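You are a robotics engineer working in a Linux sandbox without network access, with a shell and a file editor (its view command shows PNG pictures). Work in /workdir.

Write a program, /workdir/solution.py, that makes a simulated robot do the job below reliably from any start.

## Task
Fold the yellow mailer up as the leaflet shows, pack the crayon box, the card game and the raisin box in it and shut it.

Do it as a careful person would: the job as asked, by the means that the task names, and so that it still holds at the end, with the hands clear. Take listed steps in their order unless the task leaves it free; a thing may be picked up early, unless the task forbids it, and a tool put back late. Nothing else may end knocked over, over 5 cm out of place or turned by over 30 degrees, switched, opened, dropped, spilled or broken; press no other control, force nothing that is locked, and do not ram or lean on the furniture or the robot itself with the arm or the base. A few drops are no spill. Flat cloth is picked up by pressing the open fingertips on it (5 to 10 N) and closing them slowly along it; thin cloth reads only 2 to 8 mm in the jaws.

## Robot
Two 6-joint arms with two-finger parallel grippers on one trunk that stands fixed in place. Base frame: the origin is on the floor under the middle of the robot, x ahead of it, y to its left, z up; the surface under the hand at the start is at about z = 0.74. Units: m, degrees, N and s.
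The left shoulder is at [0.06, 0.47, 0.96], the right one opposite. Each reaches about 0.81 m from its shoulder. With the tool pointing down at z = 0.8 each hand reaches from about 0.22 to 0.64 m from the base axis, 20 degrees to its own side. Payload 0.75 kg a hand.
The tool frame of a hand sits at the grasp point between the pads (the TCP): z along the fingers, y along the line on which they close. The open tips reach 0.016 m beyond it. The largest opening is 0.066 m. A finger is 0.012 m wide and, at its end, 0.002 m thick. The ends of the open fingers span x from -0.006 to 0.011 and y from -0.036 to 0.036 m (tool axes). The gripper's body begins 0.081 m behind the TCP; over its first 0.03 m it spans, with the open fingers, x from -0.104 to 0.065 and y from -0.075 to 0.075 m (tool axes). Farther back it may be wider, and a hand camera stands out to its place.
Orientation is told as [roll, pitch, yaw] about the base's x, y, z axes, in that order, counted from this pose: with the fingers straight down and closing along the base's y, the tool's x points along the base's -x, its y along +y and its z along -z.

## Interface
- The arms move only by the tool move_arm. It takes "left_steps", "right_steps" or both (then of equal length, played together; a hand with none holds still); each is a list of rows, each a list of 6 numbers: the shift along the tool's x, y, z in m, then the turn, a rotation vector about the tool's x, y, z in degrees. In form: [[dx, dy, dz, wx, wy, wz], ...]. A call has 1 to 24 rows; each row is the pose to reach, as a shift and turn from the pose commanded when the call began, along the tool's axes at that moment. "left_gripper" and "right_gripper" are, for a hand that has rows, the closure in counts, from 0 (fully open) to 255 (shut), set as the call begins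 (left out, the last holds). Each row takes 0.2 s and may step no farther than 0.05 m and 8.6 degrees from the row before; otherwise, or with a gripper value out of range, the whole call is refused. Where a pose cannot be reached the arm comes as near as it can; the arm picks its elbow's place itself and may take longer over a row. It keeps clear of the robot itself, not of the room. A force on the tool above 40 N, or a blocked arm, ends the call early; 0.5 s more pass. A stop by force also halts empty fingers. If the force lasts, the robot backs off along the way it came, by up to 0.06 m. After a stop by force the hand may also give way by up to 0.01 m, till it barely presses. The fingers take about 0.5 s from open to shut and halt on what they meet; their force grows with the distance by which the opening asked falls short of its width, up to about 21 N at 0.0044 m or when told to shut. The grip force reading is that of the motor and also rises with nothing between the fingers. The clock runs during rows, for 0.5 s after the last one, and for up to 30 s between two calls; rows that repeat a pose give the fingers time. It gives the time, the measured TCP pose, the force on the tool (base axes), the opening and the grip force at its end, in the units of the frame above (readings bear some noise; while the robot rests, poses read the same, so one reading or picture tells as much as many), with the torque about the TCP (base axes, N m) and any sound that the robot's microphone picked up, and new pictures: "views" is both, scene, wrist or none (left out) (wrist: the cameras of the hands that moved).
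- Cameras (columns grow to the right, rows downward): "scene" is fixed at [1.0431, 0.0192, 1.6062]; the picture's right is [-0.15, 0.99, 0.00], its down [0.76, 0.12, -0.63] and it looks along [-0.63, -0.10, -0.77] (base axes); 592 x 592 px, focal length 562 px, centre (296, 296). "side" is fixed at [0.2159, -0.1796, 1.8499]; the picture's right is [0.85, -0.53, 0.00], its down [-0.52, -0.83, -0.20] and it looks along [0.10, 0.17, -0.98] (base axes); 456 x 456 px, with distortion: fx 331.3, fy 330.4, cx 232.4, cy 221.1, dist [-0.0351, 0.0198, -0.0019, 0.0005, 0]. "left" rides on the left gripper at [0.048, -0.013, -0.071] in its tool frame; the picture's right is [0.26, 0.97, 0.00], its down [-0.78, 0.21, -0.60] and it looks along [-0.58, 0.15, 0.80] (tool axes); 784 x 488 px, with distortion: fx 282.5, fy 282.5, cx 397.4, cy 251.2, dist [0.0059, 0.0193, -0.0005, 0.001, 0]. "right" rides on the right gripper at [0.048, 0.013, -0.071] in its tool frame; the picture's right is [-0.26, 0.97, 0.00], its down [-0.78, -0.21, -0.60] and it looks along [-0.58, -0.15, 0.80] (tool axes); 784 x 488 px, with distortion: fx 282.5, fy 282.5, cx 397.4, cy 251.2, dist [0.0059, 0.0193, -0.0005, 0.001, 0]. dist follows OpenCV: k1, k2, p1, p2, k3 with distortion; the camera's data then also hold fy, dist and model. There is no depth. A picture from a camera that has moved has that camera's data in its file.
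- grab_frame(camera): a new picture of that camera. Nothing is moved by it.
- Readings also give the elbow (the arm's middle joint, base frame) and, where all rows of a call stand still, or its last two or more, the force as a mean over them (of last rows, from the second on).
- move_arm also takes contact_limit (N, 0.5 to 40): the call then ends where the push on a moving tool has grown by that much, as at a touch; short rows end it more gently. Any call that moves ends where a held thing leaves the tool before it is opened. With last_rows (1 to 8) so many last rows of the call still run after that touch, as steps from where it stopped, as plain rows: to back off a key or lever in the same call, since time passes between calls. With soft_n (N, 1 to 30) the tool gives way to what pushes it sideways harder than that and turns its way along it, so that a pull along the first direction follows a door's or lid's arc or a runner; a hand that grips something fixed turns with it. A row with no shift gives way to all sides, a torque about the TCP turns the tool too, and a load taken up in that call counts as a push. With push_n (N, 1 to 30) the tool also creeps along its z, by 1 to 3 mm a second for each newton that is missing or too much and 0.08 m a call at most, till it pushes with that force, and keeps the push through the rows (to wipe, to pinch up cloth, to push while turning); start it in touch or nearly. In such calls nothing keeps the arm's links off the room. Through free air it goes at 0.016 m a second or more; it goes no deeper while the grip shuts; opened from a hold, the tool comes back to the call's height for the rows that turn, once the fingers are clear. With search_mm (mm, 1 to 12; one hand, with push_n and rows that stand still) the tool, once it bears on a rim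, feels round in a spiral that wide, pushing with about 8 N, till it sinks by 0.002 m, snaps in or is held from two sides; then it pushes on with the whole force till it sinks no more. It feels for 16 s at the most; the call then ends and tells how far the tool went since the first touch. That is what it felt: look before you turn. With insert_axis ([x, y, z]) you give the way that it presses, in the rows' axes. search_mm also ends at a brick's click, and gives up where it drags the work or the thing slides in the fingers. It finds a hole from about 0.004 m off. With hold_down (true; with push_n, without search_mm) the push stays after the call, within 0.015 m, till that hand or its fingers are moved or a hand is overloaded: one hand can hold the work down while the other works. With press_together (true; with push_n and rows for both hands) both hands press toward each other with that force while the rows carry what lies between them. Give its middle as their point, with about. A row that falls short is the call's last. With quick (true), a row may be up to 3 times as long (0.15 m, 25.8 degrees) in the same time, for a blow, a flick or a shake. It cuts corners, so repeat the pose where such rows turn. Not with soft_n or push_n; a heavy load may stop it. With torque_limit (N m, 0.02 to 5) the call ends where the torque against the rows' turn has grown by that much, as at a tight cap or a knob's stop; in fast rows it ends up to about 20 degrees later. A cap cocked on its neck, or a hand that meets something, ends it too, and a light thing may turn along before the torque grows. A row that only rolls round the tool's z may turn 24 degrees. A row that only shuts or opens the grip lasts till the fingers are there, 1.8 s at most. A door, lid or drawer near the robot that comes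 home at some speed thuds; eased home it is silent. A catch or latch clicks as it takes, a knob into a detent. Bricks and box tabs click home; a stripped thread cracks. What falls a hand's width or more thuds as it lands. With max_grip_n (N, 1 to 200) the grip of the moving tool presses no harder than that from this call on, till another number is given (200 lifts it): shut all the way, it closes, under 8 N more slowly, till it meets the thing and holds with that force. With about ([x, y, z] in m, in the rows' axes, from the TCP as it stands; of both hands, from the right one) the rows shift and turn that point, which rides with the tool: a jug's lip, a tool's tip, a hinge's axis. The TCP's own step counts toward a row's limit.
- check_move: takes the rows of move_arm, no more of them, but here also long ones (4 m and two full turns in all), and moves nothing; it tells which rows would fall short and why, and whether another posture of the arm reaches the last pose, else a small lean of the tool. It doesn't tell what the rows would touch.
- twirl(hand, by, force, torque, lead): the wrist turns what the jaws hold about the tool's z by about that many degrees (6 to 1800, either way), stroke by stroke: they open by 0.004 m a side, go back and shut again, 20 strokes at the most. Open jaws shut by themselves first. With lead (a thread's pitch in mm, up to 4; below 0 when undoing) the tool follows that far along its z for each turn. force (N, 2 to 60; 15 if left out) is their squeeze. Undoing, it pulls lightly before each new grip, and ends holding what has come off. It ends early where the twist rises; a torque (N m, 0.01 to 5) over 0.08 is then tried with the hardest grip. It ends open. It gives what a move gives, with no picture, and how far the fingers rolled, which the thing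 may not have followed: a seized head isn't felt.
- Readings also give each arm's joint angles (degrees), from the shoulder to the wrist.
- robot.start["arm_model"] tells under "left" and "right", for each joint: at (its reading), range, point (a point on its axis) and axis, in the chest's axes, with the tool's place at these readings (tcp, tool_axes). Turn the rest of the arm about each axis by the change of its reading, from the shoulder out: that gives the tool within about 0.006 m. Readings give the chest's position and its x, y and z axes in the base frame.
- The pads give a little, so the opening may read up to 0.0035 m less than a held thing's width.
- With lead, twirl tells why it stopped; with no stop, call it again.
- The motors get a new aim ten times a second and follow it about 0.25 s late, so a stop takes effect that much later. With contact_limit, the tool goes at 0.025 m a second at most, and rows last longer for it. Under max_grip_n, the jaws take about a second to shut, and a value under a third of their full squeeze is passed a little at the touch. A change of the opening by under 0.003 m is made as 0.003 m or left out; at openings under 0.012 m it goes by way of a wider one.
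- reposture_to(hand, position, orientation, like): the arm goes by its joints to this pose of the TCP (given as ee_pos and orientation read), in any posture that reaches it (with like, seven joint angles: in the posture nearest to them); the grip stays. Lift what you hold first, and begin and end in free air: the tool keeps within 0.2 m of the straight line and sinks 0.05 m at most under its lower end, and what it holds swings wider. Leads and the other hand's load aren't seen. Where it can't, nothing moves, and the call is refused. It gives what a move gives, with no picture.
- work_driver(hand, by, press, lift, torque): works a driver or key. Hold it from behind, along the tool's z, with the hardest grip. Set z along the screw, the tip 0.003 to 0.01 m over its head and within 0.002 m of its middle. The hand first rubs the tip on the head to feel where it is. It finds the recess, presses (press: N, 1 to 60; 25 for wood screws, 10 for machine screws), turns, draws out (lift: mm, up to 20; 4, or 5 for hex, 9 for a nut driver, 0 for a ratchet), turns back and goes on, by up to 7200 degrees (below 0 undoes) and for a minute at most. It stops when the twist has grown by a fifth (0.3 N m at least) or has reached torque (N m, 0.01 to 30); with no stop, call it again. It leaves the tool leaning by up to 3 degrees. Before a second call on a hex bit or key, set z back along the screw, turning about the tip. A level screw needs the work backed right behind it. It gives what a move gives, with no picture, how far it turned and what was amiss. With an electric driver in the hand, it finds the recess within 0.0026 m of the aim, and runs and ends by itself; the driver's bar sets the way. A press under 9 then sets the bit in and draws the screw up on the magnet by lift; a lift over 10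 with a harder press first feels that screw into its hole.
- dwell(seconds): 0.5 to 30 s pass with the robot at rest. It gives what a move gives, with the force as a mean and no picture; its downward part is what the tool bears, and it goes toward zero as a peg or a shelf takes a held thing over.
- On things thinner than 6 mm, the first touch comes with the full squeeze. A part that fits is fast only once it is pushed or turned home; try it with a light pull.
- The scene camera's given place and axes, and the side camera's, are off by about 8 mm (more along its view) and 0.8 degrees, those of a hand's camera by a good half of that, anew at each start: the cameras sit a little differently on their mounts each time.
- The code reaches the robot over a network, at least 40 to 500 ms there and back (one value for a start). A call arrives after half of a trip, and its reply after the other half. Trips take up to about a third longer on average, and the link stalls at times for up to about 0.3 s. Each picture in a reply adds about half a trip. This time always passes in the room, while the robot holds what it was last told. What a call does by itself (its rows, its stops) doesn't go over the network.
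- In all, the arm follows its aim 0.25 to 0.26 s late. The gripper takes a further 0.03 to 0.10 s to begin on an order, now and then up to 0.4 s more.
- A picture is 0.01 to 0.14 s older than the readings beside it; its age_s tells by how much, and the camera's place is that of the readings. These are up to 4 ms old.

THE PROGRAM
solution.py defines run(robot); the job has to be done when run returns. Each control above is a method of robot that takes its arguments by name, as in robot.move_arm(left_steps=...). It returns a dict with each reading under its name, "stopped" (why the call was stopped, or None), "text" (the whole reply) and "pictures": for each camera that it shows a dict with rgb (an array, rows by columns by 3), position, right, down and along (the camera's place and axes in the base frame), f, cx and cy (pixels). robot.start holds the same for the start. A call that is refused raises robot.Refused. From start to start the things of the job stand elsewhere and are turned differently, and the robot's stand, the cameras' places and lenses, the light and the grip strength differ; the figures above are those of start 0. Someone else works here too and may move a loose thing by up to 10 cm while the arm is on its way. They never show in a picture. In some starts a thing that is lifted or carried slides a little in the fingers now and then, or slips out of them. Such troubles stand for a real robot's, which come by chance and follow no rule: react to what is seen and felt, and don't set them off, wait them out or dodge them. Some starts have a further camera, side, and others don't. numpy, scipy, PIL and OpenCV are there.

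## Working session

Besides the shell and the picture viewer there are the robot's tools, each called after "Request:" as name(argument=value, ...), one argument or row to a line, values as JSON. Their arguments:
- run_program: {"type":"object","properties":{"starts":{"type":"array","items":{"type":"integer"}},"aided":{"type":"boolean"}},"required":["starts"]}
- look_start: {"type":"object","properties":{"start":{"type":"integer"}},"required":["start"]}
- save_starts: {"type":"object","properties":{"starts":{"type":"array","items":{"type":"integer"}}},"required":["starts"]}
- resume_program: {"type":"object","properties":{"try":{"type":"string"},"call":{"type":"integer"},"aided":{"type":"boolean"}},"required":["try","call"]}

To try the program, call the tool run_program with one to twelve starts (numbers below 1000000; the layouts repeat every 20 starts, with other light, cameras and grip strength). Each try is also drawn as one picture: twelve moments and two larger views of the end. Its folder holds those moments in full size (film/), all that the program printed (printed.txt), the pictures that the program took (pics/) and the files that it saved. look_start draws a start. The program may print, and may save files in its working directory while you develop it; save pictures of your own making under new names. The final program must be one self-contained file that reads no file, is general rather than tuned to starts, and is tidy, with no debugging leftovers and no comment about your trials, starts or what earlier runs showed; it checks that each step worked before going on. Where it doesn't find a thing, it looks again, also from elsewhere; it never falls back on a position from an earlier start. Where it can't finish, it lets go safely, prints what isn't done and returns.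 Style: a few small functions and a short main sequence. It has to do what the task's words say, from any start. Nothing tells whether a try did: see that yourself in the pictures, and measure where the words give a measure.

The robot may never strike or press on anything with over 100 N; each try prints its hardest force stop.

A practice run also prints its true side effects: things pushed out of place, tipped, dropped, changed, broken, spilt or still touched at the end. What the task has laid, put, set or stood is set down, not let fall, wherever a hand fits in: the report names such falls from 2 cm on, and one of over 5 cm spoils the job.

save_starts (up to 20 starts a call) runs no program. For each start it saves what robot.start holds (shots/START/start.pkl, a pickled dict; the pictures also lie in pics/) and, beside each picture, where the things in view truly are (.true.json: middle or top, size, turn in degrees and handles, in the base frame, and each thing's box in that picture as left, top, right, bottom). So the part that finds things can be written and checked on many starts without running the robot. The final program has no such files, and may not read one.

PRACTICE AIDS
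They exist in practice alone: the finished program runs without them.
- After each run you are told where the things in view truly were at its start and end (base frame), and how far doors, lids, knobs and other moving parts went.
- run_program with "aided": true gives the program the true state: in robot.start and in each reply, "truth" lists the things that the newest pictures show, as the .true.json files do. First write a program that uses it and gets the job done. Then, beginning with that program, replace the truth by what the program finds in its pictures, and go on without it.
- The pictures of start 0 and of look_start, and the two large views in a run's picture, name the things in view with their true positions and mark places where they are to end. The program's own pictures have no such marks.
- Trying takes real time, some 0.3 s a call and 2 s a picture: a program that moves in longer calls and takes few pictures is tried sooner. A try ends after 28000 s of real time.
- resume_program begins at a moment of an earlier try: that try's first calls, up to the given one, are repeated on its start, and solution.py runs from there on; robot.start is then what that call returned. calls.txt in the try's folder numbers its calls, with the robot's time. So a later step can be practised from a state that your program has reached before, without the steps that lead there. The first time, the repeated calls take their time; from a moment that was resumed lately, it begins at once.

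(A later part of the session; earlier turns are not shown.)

```bash
cd /workdir/src; cat p1_arm.py p2_model.py
```

```text
"""Folds the yellow mailer, packs the three cartons in it and shuts it.

Places on the mailer are told in mm in the frame of its base: u to the right, v toward the lid,
z up from the table. Moves are told for the right hand and are mirrored for the left one.
"""
from collections import namedtuple
from contextlib import suppress
from itertools import product

import cv2
import numpy as np
from scipy.ndimage import map_coordinates
from scipy.optimize import least_squares
from scipy.spatial.transform import Rotation

HANDS = ('left', 'right')
SIDE = {'left': 1.0, 'right': -1.0}
OTHER = {'left': 'right', 'right': 'left'}


class Mishap(Exception):
    """A move went wrong; the step can be tried again."""


class Slip(Mishap):
    """What the fingers held has left them."""


class Failure(Exception):
    """The job cannot go on."""


# ---------------------------------------------------------------- geometry

DOWN = np.diag([-1.0, 1.0, -1.0])
ACROSS = np.array([[0, 1, 0], [1, 0, 0], [0, 0, -1.0]])


def unit(angle):
    return np.array([np.cos(np.radians(angle)), np.sin(np.radians(angle))])


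def wrap(angle, period=360):
    return (angle + period / 2) % period - period / 2


def rot(axis, angle):
    c, s = unit(angle)
    return np.array({'x': [[1, 0, 0], [0, c, -s], [0, s, c]],
                     'y': [[c, 0, s], [0, 1, 0], [-s, 0, c]],
                     'z': [[c, -s, 0], [s, c, 0], [0, 0, 1]]}[axis])


def to_rotvec(R):
    return Rotation.from_matrix(R).as_rotvec(degrees=True)


def from_rotvec(w):
    return Rotation.from_rotvec(w, degrees=True).as_matrix()


def pose(p, R=np.eye(3)):
    T = np.eye(4)
    T[:3, :3], T[:3, 3] = R, p
    return T


def inv(T):
    return pose(-T[:3, :3].T @ T[:3, 3], T[:3, :3].T)


def apply(T, points):
    return np.asarray(points, float) @ T[:3, :3].T + T[:3, 3]


def raised(T, dz):
    return pose([0, 0, dz]) @ T


def between(A, B, t):
    D = inv(A) @ B
    return A @ pose(t * D[:3, 3], from_rotvec(t * to_rotvec(D[:3, :3])))


def steps_needed(A, B, step, turn):
    D = inv(A) @ B
    size = max(np.linalg.norm(D[:3, 3]) / step, np.linalg.norm(to_rotvec(D[:3, :3])) / turn)
    return max(1, int(np.ceil(size - 1e-6)))


def aim(heading, lean, roll):
    """A tool leaning so that its tip leads toward heading; at roll 0 its camera is underneath."""
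    return rot('z', heading) @ rot('y', -lean) @ DOWN @ rot('z', roll)


# ---------------------------------------------------------------- the arms

FINGERTIP = np.array([0.004, 0, 0.016])
WRIST_TO_TCP = 0.1997
TOOL = np.array([[0, 0, 1.0], [0, 1, 0], [-1, 0, 0]])
LIMITS = np.array([[-175, -104, 2, -175, -105, -175], [175, 70, 178, 175, 126, 175]])
PLAY = np.array([0.12, 0.83, 0.45, 0.33, 0.28, 0.35])  # degrees lost to friction
SAG = np.array([0, 0.24, -0.22, 1.3, 0.6, 9.0])  # degrees per N m of the arm's weight
STIFFNESS = np.array([50, 265, 227, 10, 37, 10.0])  # N m per radian


def shoulder(hand):
    return np.array([0.06, 0.47 * SIDE[hand], 0.96])


def chain(hand, q):
    """The tool's pose at these joint angles, a point on each joint's axis, and the axes."""
    waist = rot('z', q[0])
    upper = waist @ rot('y', q[1])
    fore = upper @ rot('y', q[2] - 90)
    rolled = fore @ rot('x', q[3])
    bent = rolled @ rot('y', q[4])
    base = shoulder(hand)
    elbow = base + upper @ [0.06, 0, 0.3]
    wrist = elbow + fore @ [0.3, 0, 0]
    tool = pose(wrist + bent[:, 0] * WRIST_TO_TCP, bent @ rot('x', q[5]) @ TOOL)
    axes = [waist[:, 2], waist[:, 1], waist[:, 1], fore[:, 0], rolled[:, 1], bent[:, 0]]
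    return tool, np.array([base, base, elbow, wrist, wrist, wrist]), np.array(axes)


def fk(hand, q):
    return chain(hand, q)[0]


def ik(hand, T, near=None):
    """Joint angles for a tool pose, with the wrist posture nearest to near; None if too far."""
    d = T[:3, 3] - T[:3, 2] * WRIST_TO_TCP - shoulder(hand)
    far, upper, fore = np.linalg.norm(d), np.hypot(0.06, 0.3), 0.3
    if far > upper + fore - 1e-4:
        return None
    lift = np.arccos(d[2] / far) - np.arccos((upper**2 + far**2 - fore**2) / (2 * upper * far))
    bend = np.arccos((far**2 - upper**2 - fore**2) / (2 * upper * fore))
    crook = np.arctan2(0.06, 0.3)
    arm = np.degrees([np.arctan2(d[1], d[0]), lift - crook, bend + crook])
    M = (rot('z', arm[0]) @ rot('y', arm[1] + arm[2] - 90)).T @ T[:3, :3] @ TOOL.T
    wrist = np.degrees([np.arctan2(M[1, 0], -M[2, 0]), np.arccos(np.clip(M[0, 0], -1, 1)),
                        np.arctan2(M[0, 1], M[0, 2])])
    if near is not None:
        changes = [wrap(w - near[3:]) for w in (wrist, wrist * [1, -1, 1] + [180, 0, 180])]
        wrist = near[3:] + min(changes, key=lambda change: np.abs(change).sum())
    return np.r_[arm, wrist]


def within_limits(q, margin):
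    return q is not None and np.all((q > LIMITS[0] + margin) & (q < LIMITS[1] - margin))


def deflection(hand, q, force):
    """How far the joints sag under the arm's weight, and how far they give to push with force."""
    tool, points, axes = chain(hand, q)
    body = points[3] + tool[:3, 2] * 0.08
    weights = [(points[1:3].mean(0), 7.8, 2), (points[2:4].mean(0), 5.9, 4), (body, 8.8, 6),
               (body - tool[:3, 0] * 0.06, 1.5, 6)]

    def torque(at, load):
        return (np.cross(at - points, load) * axes).sum(1)

    sag = SAG * sum(torque(at, [0, 0, -w]) * (np.arange(6) < joints) for at, w, joints in weights)
    return sag, np.degrees(torque(apply(tool, [0, 0, 0.016]), force) / STIFFNESS)


class Arm:
    """What is known of one soft arm: its command, and how its joints miss what they are told."""

    def __init__(self, hand):
        self.hand = hand
        self.command = self.target = None
        self.offset = np.zeros(6)  # true minus read joint angles
        self.bias = np.array([0, -0.75, 1.3, -0.3 * SIDE[hand], -0.1, 0.3 * SIDE[hand]])
        self.direction = np.zeros(6)
        self.push = np.zeros(3)

    def true_pose(self, q):
        return fk(self.hand, q + self.offset)

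    def solve(self, T, near=None):
        q = ik(self.hand, T, None if near is None else near + self.offset)
        if q is None or not within_limits(q - self.offset, 2):
            raise Mishap(f'the {self.hand} hand cannot reach its place')
        return q - self.offset

    def leg(self, q, T, count, by_joints):
        """Joint angles on the way from q to the pose T."""
        parts, start, path = np.arange(1, count + 1) / count, self.true_pose(q), [q]
        if by_joints:
            return list(q + (self.solve(T) - q) * parts[:, None])
        for t in parts:
            path.append(self.solve(between(start, T, t), path[-1]))
        if np.abs(np.diff(path, axis=0)).max() > 60:
            raise Mishap(f'the {self.hand} wrist would flip over')
        return path[1:]

    def commands(self, path, push):
        """The commands that make the arm follow a path and push with this force."""
        direction, out = self.direction, []
        for i, (before, q) in enumerate(zip(path, path[1:])):
            sag, give = deflection(self.hand, q, push if i else (push + self.push) / 2)
            drive = q - before + np.where(np.abs(q - before) < 0.02, give, 0)
            direction = np.clip(direction + drive / 0.08, -1, 1)
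            out.append(fk(self.hand, q - self.bias - sag + PLAY * direction + give))
        self.direction, self.push, self.target = direction, push, path[-1]
        return out


class Arms:
    """Moves both arms to true poses."""

    def __init__(self, robot):
        self.robot, self.reading, self.clicks = robot, dict(robot.start), 0
        self.arm = {hand: Arm(hand) for hand in HANDS}
        self.forget_commands()

    def call(self, name, **arguments):
        try:
            reply = getattr(self.robot, name)(**arguments)
        except self.robot.Refused as refusal:
            self.forget_commands()
            raise Mishap(f'{name} was refused: {refusal}') from refusal
        self.reading.update(reply)
        self.clicks += str(reply.get('heard')).count('click')
        return reply

    def wait(self, seconds):
        if seconds:
            self.call('dwell', seconds=seconds)

    def read_pose(self, hand):
        turn = Rotation.from_euler('xyz', self.reading[f'{hand}_orientation'], degrees=True)
        return pose(self.reading[f'{hand}_ee_pos'], turn.as_matrix() @ DOWN)

    def joints(self, hand):
        s = -SIDE[hand]
        coarse = np.delete(self.reading[f'{hand}_joint angles'], 2) * [s, 1, 1, s, 1, s]
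        fine = ik(hand, self.read_pose(hand), coarse)
        return coarse if fine is None or np.abs(fine - coarse).max() > 1.5 else fine

    def at(self, hand):
        return self.arm[hand].true_pose(self.joints(hand))

    def goal(self, hand):
        return self.arm[hand].true_pose(self.arm[hand].target)

    def opening(self, hand):
        return self.reading[f'{hand}_width'] * 1e3

    def forget_commands(self):
        """After a stop the robot's commands are only about known."""
        self.unsure = set(HANDS)
        for hand, arm in self.arm.items():
            arm.command = arm.commands([self.joints(hand)] * 3, np.zeros(3))[-1]

    def renew_command(self, hand):
        """In free air, gives an arm an absolute command, so that it is known exactly again."""
        T = self.arm[hand].command
        angles = Rotation.from_matrix(T[:3, :3] @ DOWN).as_euler('xyz', degrees=True)
        self.call('reposture_to', hand=hand, position=T[:3, 3].tolist(),
                  orientation=angles.tolist(), like=list(self.reading[f'{hand}_joint angles']))
        self.unsure.discard(hand)

    def plan(self, ways, step, turn, by_joints):
        """Joint paths of equal length through each hand's poses."""
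        ways = {hand: way if isinstance(way, list) else [way] for hand, way in ways.items()}
        paths = {hand: [self.arm[hand].target] for hand in ways}
        for i in range(max(map(len, ways.values()))):
            legs = [(self.arm[hand], paths[hand], way[min(i, len(way) - 1)])
                    for hand, way in ways.items()]
            counts = [steps_needed(arm.true_pose(path[-1]), T, step, turn) for arm, path, T in legs]
            if by_joints:
                counts += [int(np.abs(arm.solve(T) - path[-1]).max() / turn) + 1
                           for arm, path, T in legs]
            for arm, path, T in legs:
                path += arm.leg(path[-1], T, max(counts), by_joints)
        return paths

    def play(self, commands, grip, views, options):
        """Sends commanded poses as rows, in as many calls as that takes."""
        rows = [{hand: self.arm[hand].command for hand in commands}]
        for poses in zip(*commands.values()):
            last, to = rows[-1], dict(zip(commands, poses))
            count = max(steps_needed(last[hand], to[hand], 0.049, 8.5) for hand in to)
            rows += [{hand: between(last[hand], to[hand], (i + 1) / count) for hand in to}
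                     for i in range(count)]
        for first in range(1, len(rows), 24):
            arguments = dict(options)
            for hand in commands:
                shifts = [inv(rows[first - 1][hand]) @ row[hand] for row in rows[first:first + 24]]
                arguments[f'{hand}_steps'] = [np.r_[D[:3, 3], to_rotvec(D[:3, :3])].tolist()
                                              for D in shifts]
                self.arm[hand].command = rows[first + len(shifts) - 1][hand]
                if first == 1 and hand in grip:
                    arguments[f'{hand}_gripper'] = max(0, round(255 * (1 - grip[hand] / 66)))
            if views and first + 24 >= len(rows):
                arguments['views'] = views
            reply = self.call('move_arm', **arguments)
            if reply['stopped'] or 'short' in reply['text']:
                self.forget_commands()
                why = reply['stopped'] or 'a move fell short'
                raise (Slip if 'left the tool' in why else Mishap)(why)
        return reply

    def move(self, ways, grip=None, push=None, step=30, turn=5.5, rest=1, by_joints=False,
             free=False, views=None, **options):
        """Takes hands through poses, step mm and turn degrees a row, and stays for rest rows.

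        grip is the opening in mm and push the force on the work. Moves through free air
        teach the arms' bias.
        """
        paths = self.plan(ways, step / 1e3, turn, by_joints)
        commands = {hand: self.arm[hand].commands(path + path[-1:] * rest,
                                                  np.array((push or {}).get(hand, (0, 0, 0.0))))
                    for hand, path in paths.items()}
        reply = self.play(commands, grip or {}, views, options)
        for hand in paths if free else ():
            arm = self.arm[hand]
            miss = np.clip(self.joints(hand) - arm.target, -1, 1)
            arm.bias = arm.bias + 0.6 * miss * (np.abs(arm.direction) > 0.99)
        return reply

    def fly(self, ways, **options):
        for hand in sorted(self.unsure & set(ways)):
            with suppress(Mishap):
                self.renew_command(hand)
        return self.move(ways, by_joints=True, free=True, step=45, turn=8, **options)

    def jaws(self, hand, opening, rest=2, **options):
        self.play({hand: [self.arm[hand].command] * (1 + rest)}, {hand: opening}, None, options)


# ---------------------------------------------------------------- the mailer's shape

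TABLE = 0.74
HALF_CARD = 0.0015
Panel = namedtuple('Panel', 'parent hinge outward outline')


def both_halves(half):
    return half + [(-u, v) for u, v in half[::-1]]


def blank_panels():
    """The panels of the flat blank; each has the name of the crease that it turns on."""
    panels = {
        'base': Panel(None, (0, 0), (0, 1), both_halves([(98.3, -56.5), (98.3, 56.5)])),
        'front': Panel('base', (0, -56.5), (0, -1), both_halves(
            [(4, -111.5), (9, -115), (11, -121), (94.8, -121), (94.8, -56.5)])),
        'back': Panel('base', (0, 56.5), (0, 1), both_halves([(94.8, 56.5), (94.8, 121.7)])),
        'lid': Panel('back', (0, 121.7), (0, 1), both_halves([(88, 121.7), (88, 231)])),
        'tuck': Panel('lid', (0, 231), (0, 1), both_halves(
            [(82, 231), (82, 266), (80.5, 275), (76, 283.5), (68, 288), (60, 289.4)]))}
    ear = [(94.8, 59), (143, 59), (147, 63), (147, 103), (122, 117.5), (94.8, 119)]
    wing = [(87, 125), (96.5, 126.2), (109.5, 132), (123, 144), (142.5, 170), (142.5, 204.2),
            (87, 224.3)]
    for hand in HANDS:
        s = -SIDE[hand]
        for name, parent, outline in (
                ('front_ear', 'front', [(u, -v) for u, v in ear]),
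                ('back_ear', 'back', ear),
                ('wing', 'lid', wing),
                ('outer', 'base', [(98.3, -57.5), (163.4, -57.5), (163.4, 57.5), (98.3, 57.5)]),
                ('top', f'{hand} outer', [(163.4, -53.5), (170, -53.5), (170, 53.5), (163.4, 53.5)]),
                ('inner', f'{hand} top', [(170, -53.5), (232.8, -50.5), (232.8, 50.5), (170, 53.5)])):
            panels[f'{hand} {name}'] = Panel(parent, (s * outline[0][0], 0), (s, 0),
                                             [(s * u, v) for u, v in outline])
    return panels


PANELS = blank_panels()
CREASES = list(PANELS)[1:]
CORNERS = {name: np.pad(panel.outline, ((0, 0), (0, 1))) / 1e3 for name, panel in PANELS.items()}


def crease_of(hand, name):
    return name if name in PANELS else f'{hand} {name}'


def rides_on(panel, crease):
    return panel is not None and (panel == crease or rides_on(PANELS[panel].parent, crease))


def blank_maps():
    """Points along the outlines (panel, place, outward way), and which panel covers each mm."""
    rows, cover = [], np.full((600, 600), -1, 'i2')
    for i, corners in enumerate(CORNERS.values()):
        outline = np.round(corners[:, :2] * 1e3 + 300).astype('i4')
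        cv2.fillPoly(cover, [outline], i)
        up = [0, 0, np.sign(cv2.contourArea(outline, True))]
        for start, side in zip(corners, np.roll(corners, -1, 0) - corners):
            length = np.linalg.norm(side)
            rows += [np.r_[i, start + side * s / length, np.cross(side, up) / length]
                     for s in np.arange(0.003, length - 0.002, 0.004)]
    rows = np.array(rows)
    return rows[:, 0].astype(int), rows[:, 1:4], rows[:, 4:], cover


EDGE_PANEL, EDGE_POINT, EDGE_OUTWARD, COVER = blank_maps()
CARRIES = {crease: np.array([rides_on(panel, crease) for panel in PANELS]) for crease in CREASES}


def panel_at(points):
    """The number of the panel at these places (m) of the flat blank, or -1."""
    index = np.clip(np.round(points[..., :2] * 1e3 + 300), 0, 599).astype(int)
    return COVER[index[..., 1], index[..., 0]]


def flat_blank(x, y, yaw):
    """A state of the mailer: where its base lies, and the angle of each crease."""
    return dict(dict.fromkeys(CREASES, 0.0), x=x, y=y, z=TABLE + HALF_CARD, yaw=yaw)


def panel_frames(box):
    """The pose of each panel's middle plane, and each crease's axis with a point on it."""
    frames, hinges = {'base': pose([box['x'], box['y'], box['z']], rot('z', box['yaw']))}, {}
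    for name in CREASES:
        parent, hinge, outward, _ = PANELS[name]
        axis, point = np.array([outward[1], -outward[0], 0.0]), np.r_[hinge, 0] / 1e3
        turn = from_rotvec(axis * box[name])
        frames[name] = frames[parent] @ pose(point - turn @ point, turn)
        hinges[name] = frames[parent][:3, :3] @ axis, apply(frames[parent], point)
    return frames, hinges
```

```bash
cd /workdir/src; cat p4_job.py
```

```text
# ---------------------------------------------------------------- the robot at the table

# Posts to look from: x, y, z, heading, lean and roll.
LOOKOUT = (0.28, -0.24, 1.0, 90, 40, -15)
SURVEY = [LOOKOUT, (0.42, -0.14, 0.84, 110, 40, 0), (0.30, -0.14, 0.84, 30, 10, -100),
          (0.42, -0.17, 0.85, 120, 45, 90), (0.30, -0.15, 0.84, 85, 30, 90),
          (0.29, -0.15, 0.87, 10, 20, -20), (0.36, -0.14, 0.84, 60, 5, 130),
          (0.33, -0.2, 0.92, 80, 25, 75), LOOKOUT]
SEARCH = [(0.38, -0.38, 1.0, 0, 0, 0), (0.40, -0.24, 1.0, 0, 0, 0), (0.36, -0.30, 1.0, 90, 0, 180),
          (0.48, -0.42, 0.95, 0, 15, 0)]


class Hand:
    """One hand at work on the mailer."""

    def __init__(self, job, name):
        self.job, self.arms, self.name = job, job.arms, name
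        self.mirror = np.array([-SIDE[name], 1, 1])
        self.bearing = 0

    @property
    def other(self):
        return self.job.hands[OTHER[self.name]]

    def at(self):
        return self.arms.at(self.name)

    def goal(self):
        return self.arms.goal(self.name)

    def opening(self):
        return self.arms.opening(self.name)

    def folds(self, **angles):
        return {crease_of(self.name, crease): angle for crease, angle in angles.items()}

    def angle(self, crease):
        return self.job.box[crease_of(self.name, crease)]

    def panel(self, on='base', **angles):
        frames = panel_frames({**self.job.box, **self.folds(**angles)})[0]
        return frames[crease_of(self.name, on)] @ pose([0, 0, -HALF_CARD])

    def local(self, point):
        return apply(inv(self.panel()), point) * self.mirror * 1e3

    def spot(self, p, on, **angles):
        """Where a point of the flat blank comes to when its panel is folded."""
        return self.local(apply(self.panel(on, **angles), self.mirror * p / 1e3))

    def tip(self, p, lean=0, tilt=0, turn=0, finger=0, head=0, on='base', **angles):
        """The pose with a fingertip at p on a panel; lean is to the side and tilt to the front."""
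        m = self.mirror[0]
        R = rot('z', head) @ rot('x', tilt) @ rot('y', lean) @ rot('z', turn) @ ACROSS
        T = pose(self.mirror * p / 1e3, np.diag(self.mirror) @ R @ np.diag([1, m, 1]))
        return self.panel(on, **angles) @ T @ pose(-FINGERTIP - [0, m * finger / 1e3, 0])

    def hold_on(self, on):
        """Gives the pose that the hand comes to if it follows the panel which it has pinched."""
        grip = inv(self.panel(on)) @ self.at()
        return lambda **angles: self.panel(on, **angles) @ grip

    def post(self, x, y, z, heading, lean, roll):
        m = self.mirror[0]
        return pose([x, m * y, z], aim(m * heading, lean, m * roll))

    def move(self, way, push=(0, 0, 0), grip=None, **options):
        """Moves with this push, which the other hand answers if it holds the mailer."""
        force = self.panel()[:3, :3] @ (self.mirror * push)
        ways, pushes, other = {self.name: way}, {self.name: force}, self.other
        if other.bearing and not options.get('free'):
            ways[other.name], pushes[other.name] = other.goal(), (*-force[:2], -other.bearing)
        return self.arms.move(ways, None if grip is None else {self.name: grip}, pushes, **options)

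    def fly(self, way, grip=None, **options):
        return self.arms.fly({self.name: way}, grip=None if grip is None else {self.name: grip},
                             **options)

    def jaws(self, opening, **options):
        self.arms.jaws(self.name, opening, **options)

    def gate(self, T):
        """A pose beside the mailer from which T is reached straight, where the wrist can turn."""
        (x, y, z), side = T[:3, 3], SIDE[self.name]
        out = max(0, min(0.19 + side * self.job.box['y'], 0.22) - side * y)
        back = np.clip(x - 0.25, 0, 0.8 * out)
        return pose([-back, side * out, max(0, TABLE + 0.125 - z)]) @ T

    def approach(self, T, grip):
        self.fly(self.gate(T), grip, max_grip_n=200)
        self.move(T, free=True)

    def pinch(self, what):
        self.jaws(0)
        if not 0.8 < self.opening() < 4.5:
            raise Mishap(f'the fingers missed {what}')

    def release(self):
        self.bearing = 0
        self.jaws(30)
        self.move(self.at() @ pose([0, 0, -0.05]))

    def bear(self, force):
        self.move(self.at(), (0, 0, -force))
        self.bearing = force

    def withdraw(self):
        """Lets go and draws the hand out of the mailer's way."""
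        self.bearing, T = 0, self.at()
        rise = max(0, TABLE + 0.125 - T[2, 3])
        out = T @ pose([0, 0, -rise / 2])
        up = raised(out, rise + T[2, 3] - out[2, 3])
        if np.allclose(self.gate(up), T, atol=0.005) or T[2, 3] > TABLE + 0.22:
            return
        if 0.8 < self.opening() < 12:
            self.move(T, grip=self.opening() + 15, rest=2)
        self.move([T, out, up, self.gate(up)], step=20)


class Job:
    """The robot, and what it knows of the things on the table."""

    def __init__(self, robot):
        self.arms = Arms(robot)
        self.hands = {name: Hand(self, name) for name in HANDS}
        self.fixed = [camera for camera in robot.start['pictures'] if camera not in HANDS]
        self.errors = {camera: np.zeros(12 if camera in HANDS else 6)
                       for camera in (*HANDS, *self.fixed)}
        self.box, self.leaflet, self.views = None, None, []
        self.site = np.array([0.30, 0, -90])  # where the blank is worked on: x, y and yaw
        self.cartons, self.packed, self.locked = {}, {}, set()

    @property
    def floor(self):
        return self.box['z'] - HALF_CARD

    @property
    def place(self):
        return np.array([self.box['x'], self.box['y'], self.box['yaw']])

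    @place.setter
    def place(self, place):
        self.box.update(zip(('x', 'y', 'yaw'), place))

    def views_in(self, reply):
        return [View(camera, picture, self.arms.joints(camera) if camera in HANDS else None,
                     self.errors) for camera, picture in reply['pictures'].items()]

    def views_from(self, post):
        ways = {name: hand.post(*post) for name, hand in self.hands.items() if not hand.bearing}
        return self.views_in(self.arms.fly(ways, views='wrist'))

    def fixed_views(self):
        return [view for camera in self.fixed
                for view in self.views_in(self.arms.call('grab_frame', camera=camera))]

    def survey(self):
        """Learns the errors of the arms and cameras by looking at the flat blank from all sides."""
        for _ in range(3):
            views = [view for post in SURVEY for view in self.views_from(post)]
            first, last = find_blank(views[:2]), find_blank(views[-2:])
            if not (first and last) or np.hypot(first['x'] - last['x'], first['y'] - last['y']) < 0.012:
                break
        self.views = views + self.fixed_views()
        box = find_blank(self.views)
        if box is None:
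            raise Failure('the mailer is nowhere to be seen')
        self.box = fit_outline(self.views, box, dict(x=20, y=20, z=2, yaw=5), self.errors,
                               list(self.errors), (30, 20, 12, 8, 5, 3, 3))
        for hand, arm in self.arms.arm.items():
            arm.offset = self.errors[hand][6:]
        self.leaflet = find_leaflet(self.views)

    def look(self, expected=None):
        """Finds the mailer again and measures the creases that are expected to have changed."""
        self.views = self.views_from(LOOKOUT) + self.fixed_views()
        box = match_silhouette(self.views, self.box, expected or {})
        spread = {crease: 3 for crease in CREASES if abs(box[crease]) > 5}
        spread.update(dict.fromkeys(expected or {}, 10), x=10, y=10, yaw=4)
        self.box = fit_outline(self.views, box, spread, self.errors)

    def withdraw(self):
        for hand in sorted(self.hands.values(), key=lambda hand: hand.bearing) * 2:
            with suppress(Mishap):
                hand.withdraw()

    def attempt(self, what, action, done, expected=None, tries=3):
        """Does a step, looks at the outcome and repeats the step until it has worked."""
        for _ in range(tries):
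            if done():
                return
            try:
                action()
            except Mishap as mishap:
                print(f'{what}: {mishap}')
            self.withdraw()
            self.look(expected)
        if not done():
            raise Failure(f'{what} did not work')
```

```bash
cd /workdir/src; cat p6_fold.py
```

```text
# ---------------------------------------------------------------- folding the tray

# A crease springs back by about half of its fold, and by less once it has been held a while.
SETTING_TIME = 30
Flap = namedtuple('Flap', 'root out length')
BACK_EAR = Flap((94.8, 85), np.array([1, 0]), 52.2)
FRONT_EAR = Flap((94.8, -85), np.array([1, 0]), 52.2)
FRONT_CORNER = Flap((108, -56.5), np.array([0, -1]), 62)
FRONT_END = Flap((55, -56.5), np.array([0, -1]), 64.5)
INNER_WALL = Flap((166.7, 0), np.array([1, 0]), 66)
# Grips on a back ear: the spot, the fingers' slant toward the lid and their turn.
CRANK_GRIP = ((129, 86), 35, 180)
STEADYING_GRIP = ((129, 90), 44, 0)


def hold_down(hand, u, v, lean, tilt, turn):
    T = hand.tip((u, v, 3), lean, tilt, turn)
    hand.approach(raised(T, 0.11), 0)
    hand.move([raised(T, dz) for dz in (0.02, 0.005, -0.0015)])
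    hand.bear(11)


def hold_base(hand):
    hold_down(hand, 35, 20, 22, 0, 100)


def hold_tray(hand):
    hold_down(hand, 24, 0, 23, 18, 100)


def finger_at(hand, flap, r, z, lean, gap=60, side=0):
    """The open hand with its outer fingertip r out from a flap's crease and z up."""
    p = np.r_[flap.root + r * flap.out, z]
    return hand.tip(p, lean, 0, 180, -gap / 2) if flap.out[0] else hand.tip(p, side, lean, -90, gap / 2)


def pry(hand, flap, top, lean=8, force=5):
    """Starts a flat flap: a fingertip on the table presses against its edge and rises."""
    def edge(a, off=0):
        return finger_at(hand, flap, *flap.length * unit(a) + [off, table], lean)

    table = -3
    hand.approach(finger_at(hand, flap, flap.length + 9, 100, 18), 60)
    hand.move(raised(edge(0, 9), 0.018), free=True)
    hand.move(edge(0, 9), step=12)
    table += (hand.at() - hand.goal())[2, 3] * 1e3
    hand.move(edge(0), -np.r_[force * flap.out, 3.5], step=4)
    for a in np.linspace(0, top, 2 + top // 14)[1:]:
        c, s = unit(a - 10)
        hand.move(edge(a), -(force if a < 42 else 2.5) * np.r_[c * flap.out, s], step=4)
    hand.move(edge(top, flap.length * (unit(top / 2) - unit(top))[0] + 14), step=15)


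def swing(hand, flap, start, end, force, lean, over, gap=60, side=0):
    """Turns a started flap on, its edge lying on the leaning finger; gives the finger's poses."""
    over = min(over, (flap.length * unit(start)[1] - 2) / unit(lean)[0])

    def under(a, gap=gap, side=side):
        r, z = flap.length * unit(a) - over * unit(max(90 - lean, a)) + 1.5 * unit(a - 90)
        return finger_at(hand, flap, r, z + 1.5, lean, gap, side)

    hand.approach(finger_at(hand, flap, flap.length + 8, 100, lean), 60)
    hand.move([finger_at(hand, flap, flap.length + r, z, lean) for r, z in ((8, 30), (4, 3))], step=20)
    hand.move(under(start, 60, 0), step=8)
    for part, jaws in zip(np.array_split(np.arange(end, start, -12)[::-1], 3),
                          ((60, 0), (gap, side), (gap, side))):
        c, s = unit(part[-1])
        hand.move([under(a, *jaws) for a in part], force * np.r_[-s * flap.out, c], jaws[0], step=12)
    return under


def start_back_ear(hand):
    hold_down(hand.other, 60, 35, 12, 0, 100)
    pry(hand, BACK_EAR, 40)


def fold_back_ear(hand):
    hold_down(hand.other, 72, 0, 10, 0, 100)
    under = swing(hand, BACK_EAR, hand.angle('back_ear'), 166, 1.5, 25, 14)
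    hand.arms.wait(3)
    hand.move([under(a) for a in range(154, 60, -12)], step=6)


def ear_grip(hand, spot, slant, turn, wall):
    return hand.tip((*spot, 1.5), 90, 0, turn, 0, slant, 'back_ear', back=wall,
                    back_ear=min(78 + wall / 3, 88))


def take_back_ear(hand, spot, slant, turn):
    wall = hand.angle('back')
    hand.approach(raised(ear_grip(hand, spot, slant - 18, turn, wall), 0.05), 40)
    hand.move(ear_grip(hand, spot, slant, turn, wall), step=15)
    hand.pinch('a back ear')


def crank_back(job, end):
    """Turns the back wall up by both ears, carries it to the tray's site and keeps hold of it."""
    def crank(angles, goal, push):
        ways = {name: [] for name in HANDS}
        for a, job.place in zip(np.linspace(*angles, 5), places_between(job.place, goal)):
            for name, hand in job.hands.items():
                ways[name].append(ear_grip(hand, *CRANK_GRIP, a) @ misses[name])
        job.arms.move(ways, push=dict.fromkeys(HANDS, (0, 0, push)), step=10)

    start, over = job.box['back'], max(50, job.box['back'])
    for hand in job.hands.values():
        take_back_ear(hand, *CRANK_GRIP)
    misses = {name: inv(hand.goal()) @ hand.at() for name, hand in job.hands.items()}
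    # Pushing down helps only once the pinched spot has come over the crease.
    crank((start, over), job.place, 1)
    crank((over, over), TRAY_SITE, 2.5)
    crank((over, end), TRAY_SITE, -3)
    job.box['back'] = end


def raise_back(job):
    """Creases the back wall so far that the lid stays off the table."""
    crank_back(job, 92)
    job.arms.wait(SETTING_TIME)
    job.arms.move({name: [about_back(hand, a) for a in (-15, -30, -42)]
                   for name, hand in job.hands.items()}, step=12)
    for hand in job.hands.values():
        hand.release()


def about_back(hand, angle):
    """The hand's pose, turned on about the back wall's crease."""
    axis, point = panel_frames(hand.job.box)[1]['back']
    return pose(point, from_rotvec(axis * angle)) @ pose(-point) @ hand.goal()


def start_front_ear(hand):
    hold_down(hand.other, 35, -45, 22, 0, 100)
    pry(hand, FRONT_EAR, 29)


def loosen_front(hand):
    """Lifts the stiff front wall a little, from under the root of its started ear."""
    hold_down(hand.other, -50, 5, 25, 0, 100)
    pry(hand, FRONT_CORNER, 20, 17, 4)


def start_front(hand):
    hold_down(hand.other, 5, 10, 25, 0, 100)
    pry(hand, FRONT_END, 52, 17, 3.5)


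def fold_front(hand):
    """Folds the front wall so far over that it stays upright."""
    def behind(a):
        r, z = 50 * unit(a) + 1.5 * unit(a - 90)
        return finger_at(hand, FRONT_END, r, z + 1.5, 15, 30, 27)

    hold_down(hand.other, -18, 12, 26, 0, 100)
    swing(hand, FRONT_END, min(hand.angle('front'), 60), 96, 2.5, 15, 18, 30, 27)
    for a, force in ((108, 4.5), (122, 4), (136, 4), (145, 6), (153, 9), (160, 12)):
        hand.move(behind(a), force * np.r_[0, unit(a)[::-1]], step=4)
    hand.arms.wait(SETTING_TIME)
    hand.move([behind(a) for a in range(160, 65, -12)], step=5)


def fold_front_ear(hand):
    """Twists a front ear in, holding it from above."""
    def grip(a, wall=88):
        return hand.tip((131, -100, 1.5), 0, 90, 90 + max(0, 5 - a), on='front_ear', front_ear=a, front=wall)

    start, wall = hand.angle('front_ear'), hand.angle('front')
    hold_base(hand.other)
    hand.approach(raised(grip(start, wall), 0.07), 40)
    hand.move([grip(a, wall) for a in np.linspace(start, max(start, 10), 4)], step=15)
    hand.pinch('the front ear')
    hand.move([grip(a) for a in np.linspace(max(start, 10), 155, 12)], turn=8)
    hand.arms.wait(SETTING_TIME)
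    hand.move([grip(a) for a in np.linspace(155, 88, 5)], turn=8)
    hand.jaws(30)


def take_front_wall(hand):
    way = [hand.tip(p, 25, tilt, -90) for p, tilt in (
        ((170, -85, 110), 10), ((10, -75, 90), 15), ((-15, -57, 76), 15), ((-15, -57, 60), 10),
        ((-15, -57, 44), 2))]
    hand.approach(way[0], 30)
    hand.move(way[1:3], free=True)
    hand.move(way[3:], step=12)
    hand.pinch('the front wall')


def leave_front_wall(hand):
    hand.bearing = 0
    hand.move(hand.at(), grip=30, rest=2)
    hand.move([hand.tip(p, 25, 15, -90) for p in ((-15, -57, 76), (10, -75, 90))], step=20)


def square_up(job):
    """Brings the tray back to its site by its front wall, if it has slid."""
    def draw(hand):
        take_front_wall(hand)
        follow, way = hand.hold_on('base'), []
        for job.place in places_between(job.place, TRAY_SITE):
            way.append(follow())
        hand.move(way, (0, 0, 0.5), step=8, turn=2)
        leave_front_wall(hand)

    job.attempt('squaring the tray', lambda: draw(job.hands['left' if job.box['y'] > 0 else 'right']),
                lambda: is_at(job, TRAY_SITE, (0.02, 4)))


def start_inner_wall(hand):
    hold_base(hand.other)
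    pry(hand, INNER_WALL, 72)


def stand_back(hand):
    """Turns the back wall upright by an ear and keeps hold of it."""
    take_back_ear(hand, *STEADYING_GRIP)
    follow = hand.hold_on('back')
    for angle, force in ((58, 2), (72, 3), (87, 4)):
        hand.move(follow(back=angle), (0, 0, -force), turn=3)
    hand.bearing = 4
    for _ in range(4):
        hand.job.look({'back': 87})
        miss = 87 - hand.angle('back')
        if abs(miss) < 1.5:
            return
        tip_back(hand, np.clip(miss, -8, 8))
    raise Mishap('the back wall does not stand')


def tip_back(hand, angle):
    hand.move(about_back(hand, angle), (0, 0, -4), turn=2)


def crease_top(hand):
    """Takes a side flap between the fingers, and bends its narrow top over their tips."""
    def scoop(u, z):
        return hand.tip((u, -14, z), 50, 0, 180, -25)

    def nip(outer, top, ahead):
        u, z = (163.4, 1.5) - ahead * unit(top)
        return hand.tip((u, -14, z), 90 - top, 0, 180, on='outer', outer=outer)

    hold_tray(hand.other)
    hand.approach(scoop(245, 50), 50)
    hand.move(scoop(243, 12), free=True)
    hand.move(scoop(240, 5))
    hand.move([scoop(190, 6), scoop(170, 8)], (-1.5, 0, 0), step=10)
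    hand.move(scoop(161, 18), (-2, 0, 1), step=5)
    hand.move(nip(38, 2, 6), (-1, 0, 1.5), 0, rest=3)
    hand.pinch('the side flap')
    for stage in ((28, 30, 3), (16, 60, 0), (6, 90, -1.5), (0, 108, -2), (0, 124, -3)):
        hand.move(nip(*stage), (0, 0, -4), step=5, turn=5)
    hand.arms.wait(SETTING_TIME)
    hand.move([nip(10, 80, -2), nip(40, 62, -2)], (-0.7, 0, 1.5), step=10)
    hand.move([nip(58, 55, -2), nip(70, 47, -2)], (-2, 0, 1), step=10)
    hand.move(nip(35, 62, -2), step=10)
    hand.jaws(20)
    hand.move(hand.goal() @ pose([0, 0, -0.085]))


def wrap_side(hand):
    """Stands the side wall up with one finger and wraps it down over the ears with the other."""
    def at(u, z, lean, gap=32):
        return hand.tip((u, -5, z), lean, 12, 180, -gap / 2)

    def under(a):
        return at(*(99.8, 1.5) + 54 * unit(a), 64 - 0.16 * a)

    start = hand.angle('outer') - 8
    hand.approach(at(205, 60, 60), 32)
    hand.move([at(185, 54 * unit(start)[1] + 8, 60), under(start)], step=15)
    hand.move([under(a) for a in np.linspace(start, 89, 5)], (-1.5, 0.4, 0), step=8)
    hand.move(at(101, 50, 32), (-1.5, 0.4, -0.5), step=4, turn=3)
    hand.move([at(101, 42, 22), at(101, 36, 12)], (-0.5, 0, -1), turn=2)
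    hand.move([at(101, 30, 4), at(101, 22, 0)], (0, 0, -1), turn=3, step=6)
    hand.move(at(101, 12, 0), (0, 0, -3), step=4)
    for gap in (24, 16, 0):
        hand.move(at(100, 12, 0, max(gap, 9)), (0, 0, -1), gap, step=4)


def roll_side(hand):
    """Rolls a side wall over the ears until its two tabs click into the base."""
    job, keeper = hand.job, hand.other
    if job.locked:
        hold_tray(keeper)
    else:
        stand_back(keeper)
    clicks = job.arms.clicks
    wrap_side(hand)
    hand.jaws(0, rest=3, max_grip_n=4)
    hand.move(hand.tip((90.5, -5, 6), 0, 12, 180, 4.5), (0, 0, -6), step=2, rest=2)
    for angle in () if job.locked else (3, -6, -3):
        if job.arms.clicks < clicks + 2:
            tip_back(keeper, angle)
    if job.arms.clicks > clicks:
        job.locked.add(hand.name)
    hand.jaws(30, max_grip_n=200)
    hand.move([hand.tip((95, -5, z), 0, 12, 180) for z in (20, 80)], step=15)
    hand.move(hand.tip((190, -30, 90), 0, 20, 180))


def crease(hand, name, action, least, expected, **others):
    """Repeats an action until the crease rests at the least angle or more."""
    hand.job.attempt(f'folding the {crease_of(hand.name, name)}', lambda: action(hand),
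                     lambda: hand.angle(name) >= least, hand.folds(**{name: expected}, **others))


def fold_tray(job):
    left, right = job.hands.values()
    for hand in (left, right):
        crease(hand, 'back_ear', start_back_ear, 10, 21)
        crease(hand, 'back_ear', fold_back_ear, 80, 89)
    job.attempt('raising the back', lambda: raise_back(job), lambda: job.box['back'] >= 30,
                {'back': 43, 'lid': 0, 'left back_ear': 88, 'right back_ear': 88})
    crease(right, 'front_ear', start_front_ear, 7, 12)
    crease(right, 'front', loosen_front, 3, 7, front_ear=14)
    crease(right, 'front', start_front, 12, 20)
    job.attempt('folding the front', lambda: fold_front(right), lambda: job.box['front'] >= 82,
                {'front': 94, 'left front_ear': -42, 'right front_ear': -42})
    for hand in (right, left):
        square_up(job)
        crease(hand, 'front_ear', fold_front_ear, 75, 90)
        job.attempt(f'starting the {hand.name} wall', lambda: start_inner_wall(hand),
                    lambda: hand.angle('top') + hand.angle('inner') >= 15, hand.folds(inner=26))
    for hand in (right, left):
        square_up(job)
        job.attempt(f'creasing the {hand.name} wall', lambda: crease_top(hand),
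                    lambda: hand.angle('top') + hand.angle('inner') >= 50,
                    hand.folds(outer=35, top=62, inner=10))
        job.attempt(f'locking the {hand.name} wall', lambda: roll_side(hand), lambda: hand.name in job.locked,
                    hand.folds(back=90, outer=90, top=85, inner=95))


# ---------------------------------------------------------------- shutting the mailer

def crease_tuck(hand):
    """Rolls the tuck flap over, holding it from the side."""
    def grip(a, off=0):
        return hand.tip((55, 250, 1.5), 90, 0, 0, 0, 25, 'tuck', tuck=a, lid=0) @ pose([0, 0, -off])

    start = hand.angle('tuck')
    hand.approach(grip(start, 0.08), 30)
    hand.move(grip(start), step=20)
    hand.pinch('the tuck flap')
    hand.move([grip(a) for a in np.linspace(start, 115, 10)], (0, 0, -1), turn=6)
    hand.arms.wait(SETTING_TIME)
    hand.move([grip(a) for a in np.linspace(115, 60, 5)], turn=6)
    hand.jaws(16)
    hand.move(grip(60, 0.09))


def crease_wing(hand):
    """Pushes a wing of the lid over, while the other hand holds the tray by its front wall."""
    def behind(a, off=2, r=44, give=8):
        p = hand.spot((87 + r, 178, -off), 'wing', wing=a, lid=give * unit(a)[0])
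        return hand.tip(p, 65, 0, 90, head=22 - 0.27 * a)

    keeper = hand.other
    take_front_wall(keeper)
    keeper.bear(6)
    hand.approach(behind(0, 0, 110, 0), 0)
    hand.move([behind(0, 18, 75, 0), behind(0, 12, 44, 0)], free=True)
    for part in np.array_split(np.linspace(0, 160, 13)[1:], 6):
        hand.move([behind(a) for a in part], 1.7 * np.r_[unit(-90 - part.mean()), 0], step=10)
    hand.arms.wait(SETTING_TIME)
    hand.move([behind(a, give=0) for a in np.linspace(160, 70, 7)], step=8)
    hand.move(behind(70, 70, 44, 0))
    leave_front_wall(keeper)


def shut_lid(hand):
    """Takes the lid's corner between the open fingers, steers the flap in and presses the lid home."""
    def fork(lid, tuck, tilt, off=0, gap=46):
        p = hand.spot((10, 272, -off), 'tuck', lid=lid, tuck=tuck)
        return hand.tip(p, 28, tilt, -90, gap / 2) @ pose([0.009, 0, 0])

    def press(lid, tilt):
        return hand.tip(hand.spot((10, 196, 0), 'lid', lid=lid), 28, tilt, -90, -23) @ pose([0.009, 0, 0])

    hand.approach(raised(fork(0, 55, 5), 0.04), 46)
    for T, push in ([(fork(*stage), (0, 0, -2.5)) for stage in ((0, 55, 2), (7, 68, -3), (10, 90, -9), (12, 110, -15))]
                    + [(fork(lid, 110, lid - 27), (0, 0.7, -1.8)) for lid in (30, 45, 55, 61)]
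                    + [(press(66, 15), (0, -0.5, -1.5)), (press(78, 5), (0, 0, -3)),
                       (press(90, -5), (0, 0, -6)), (press(90, -5), (0, 0, -12))]):
        try:
            hand.move(T, push, step=8)
        except Slip:
            hand.move(T, push, step=8)


def close_up(job):
    left, right = job.hands.values()
    crease(right, 'tuck', crease_tuck, 42, 54, lid=0)
    for hand in (right, left):
        square_up(job)
        crease(hand, 'wing', crease_wing, 86, 98, lid=0)
    crease(left, 'lid', shut_lid, 86, 90, tuck=90)


def pack_all(job):
    square_up(job)
    for name in CARTONS:
        job.attempt(f'packing the {name}', lambda: pack(job, name), lambda: is_packed(job, name),
                    tries=5)


def run(robot):
    job = Job(robot)
    stages = [('laying the blank out', lay_out), ('folding the tray', fold_tray),
              ('packing the cartons', pack_all), ('shutting the mailer', close_up)]
    for i, (_, stage) in enumerate(stages):
        try:
            stage(job)
        except (Failure, Mishap) as trouble:
            job.withdraw()
            print(f'Stopped, since {trouble}. Not done:', ', '.join(dict(stages[i:])))
            return
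    print('The mailer is folded, packed and shut.')
```

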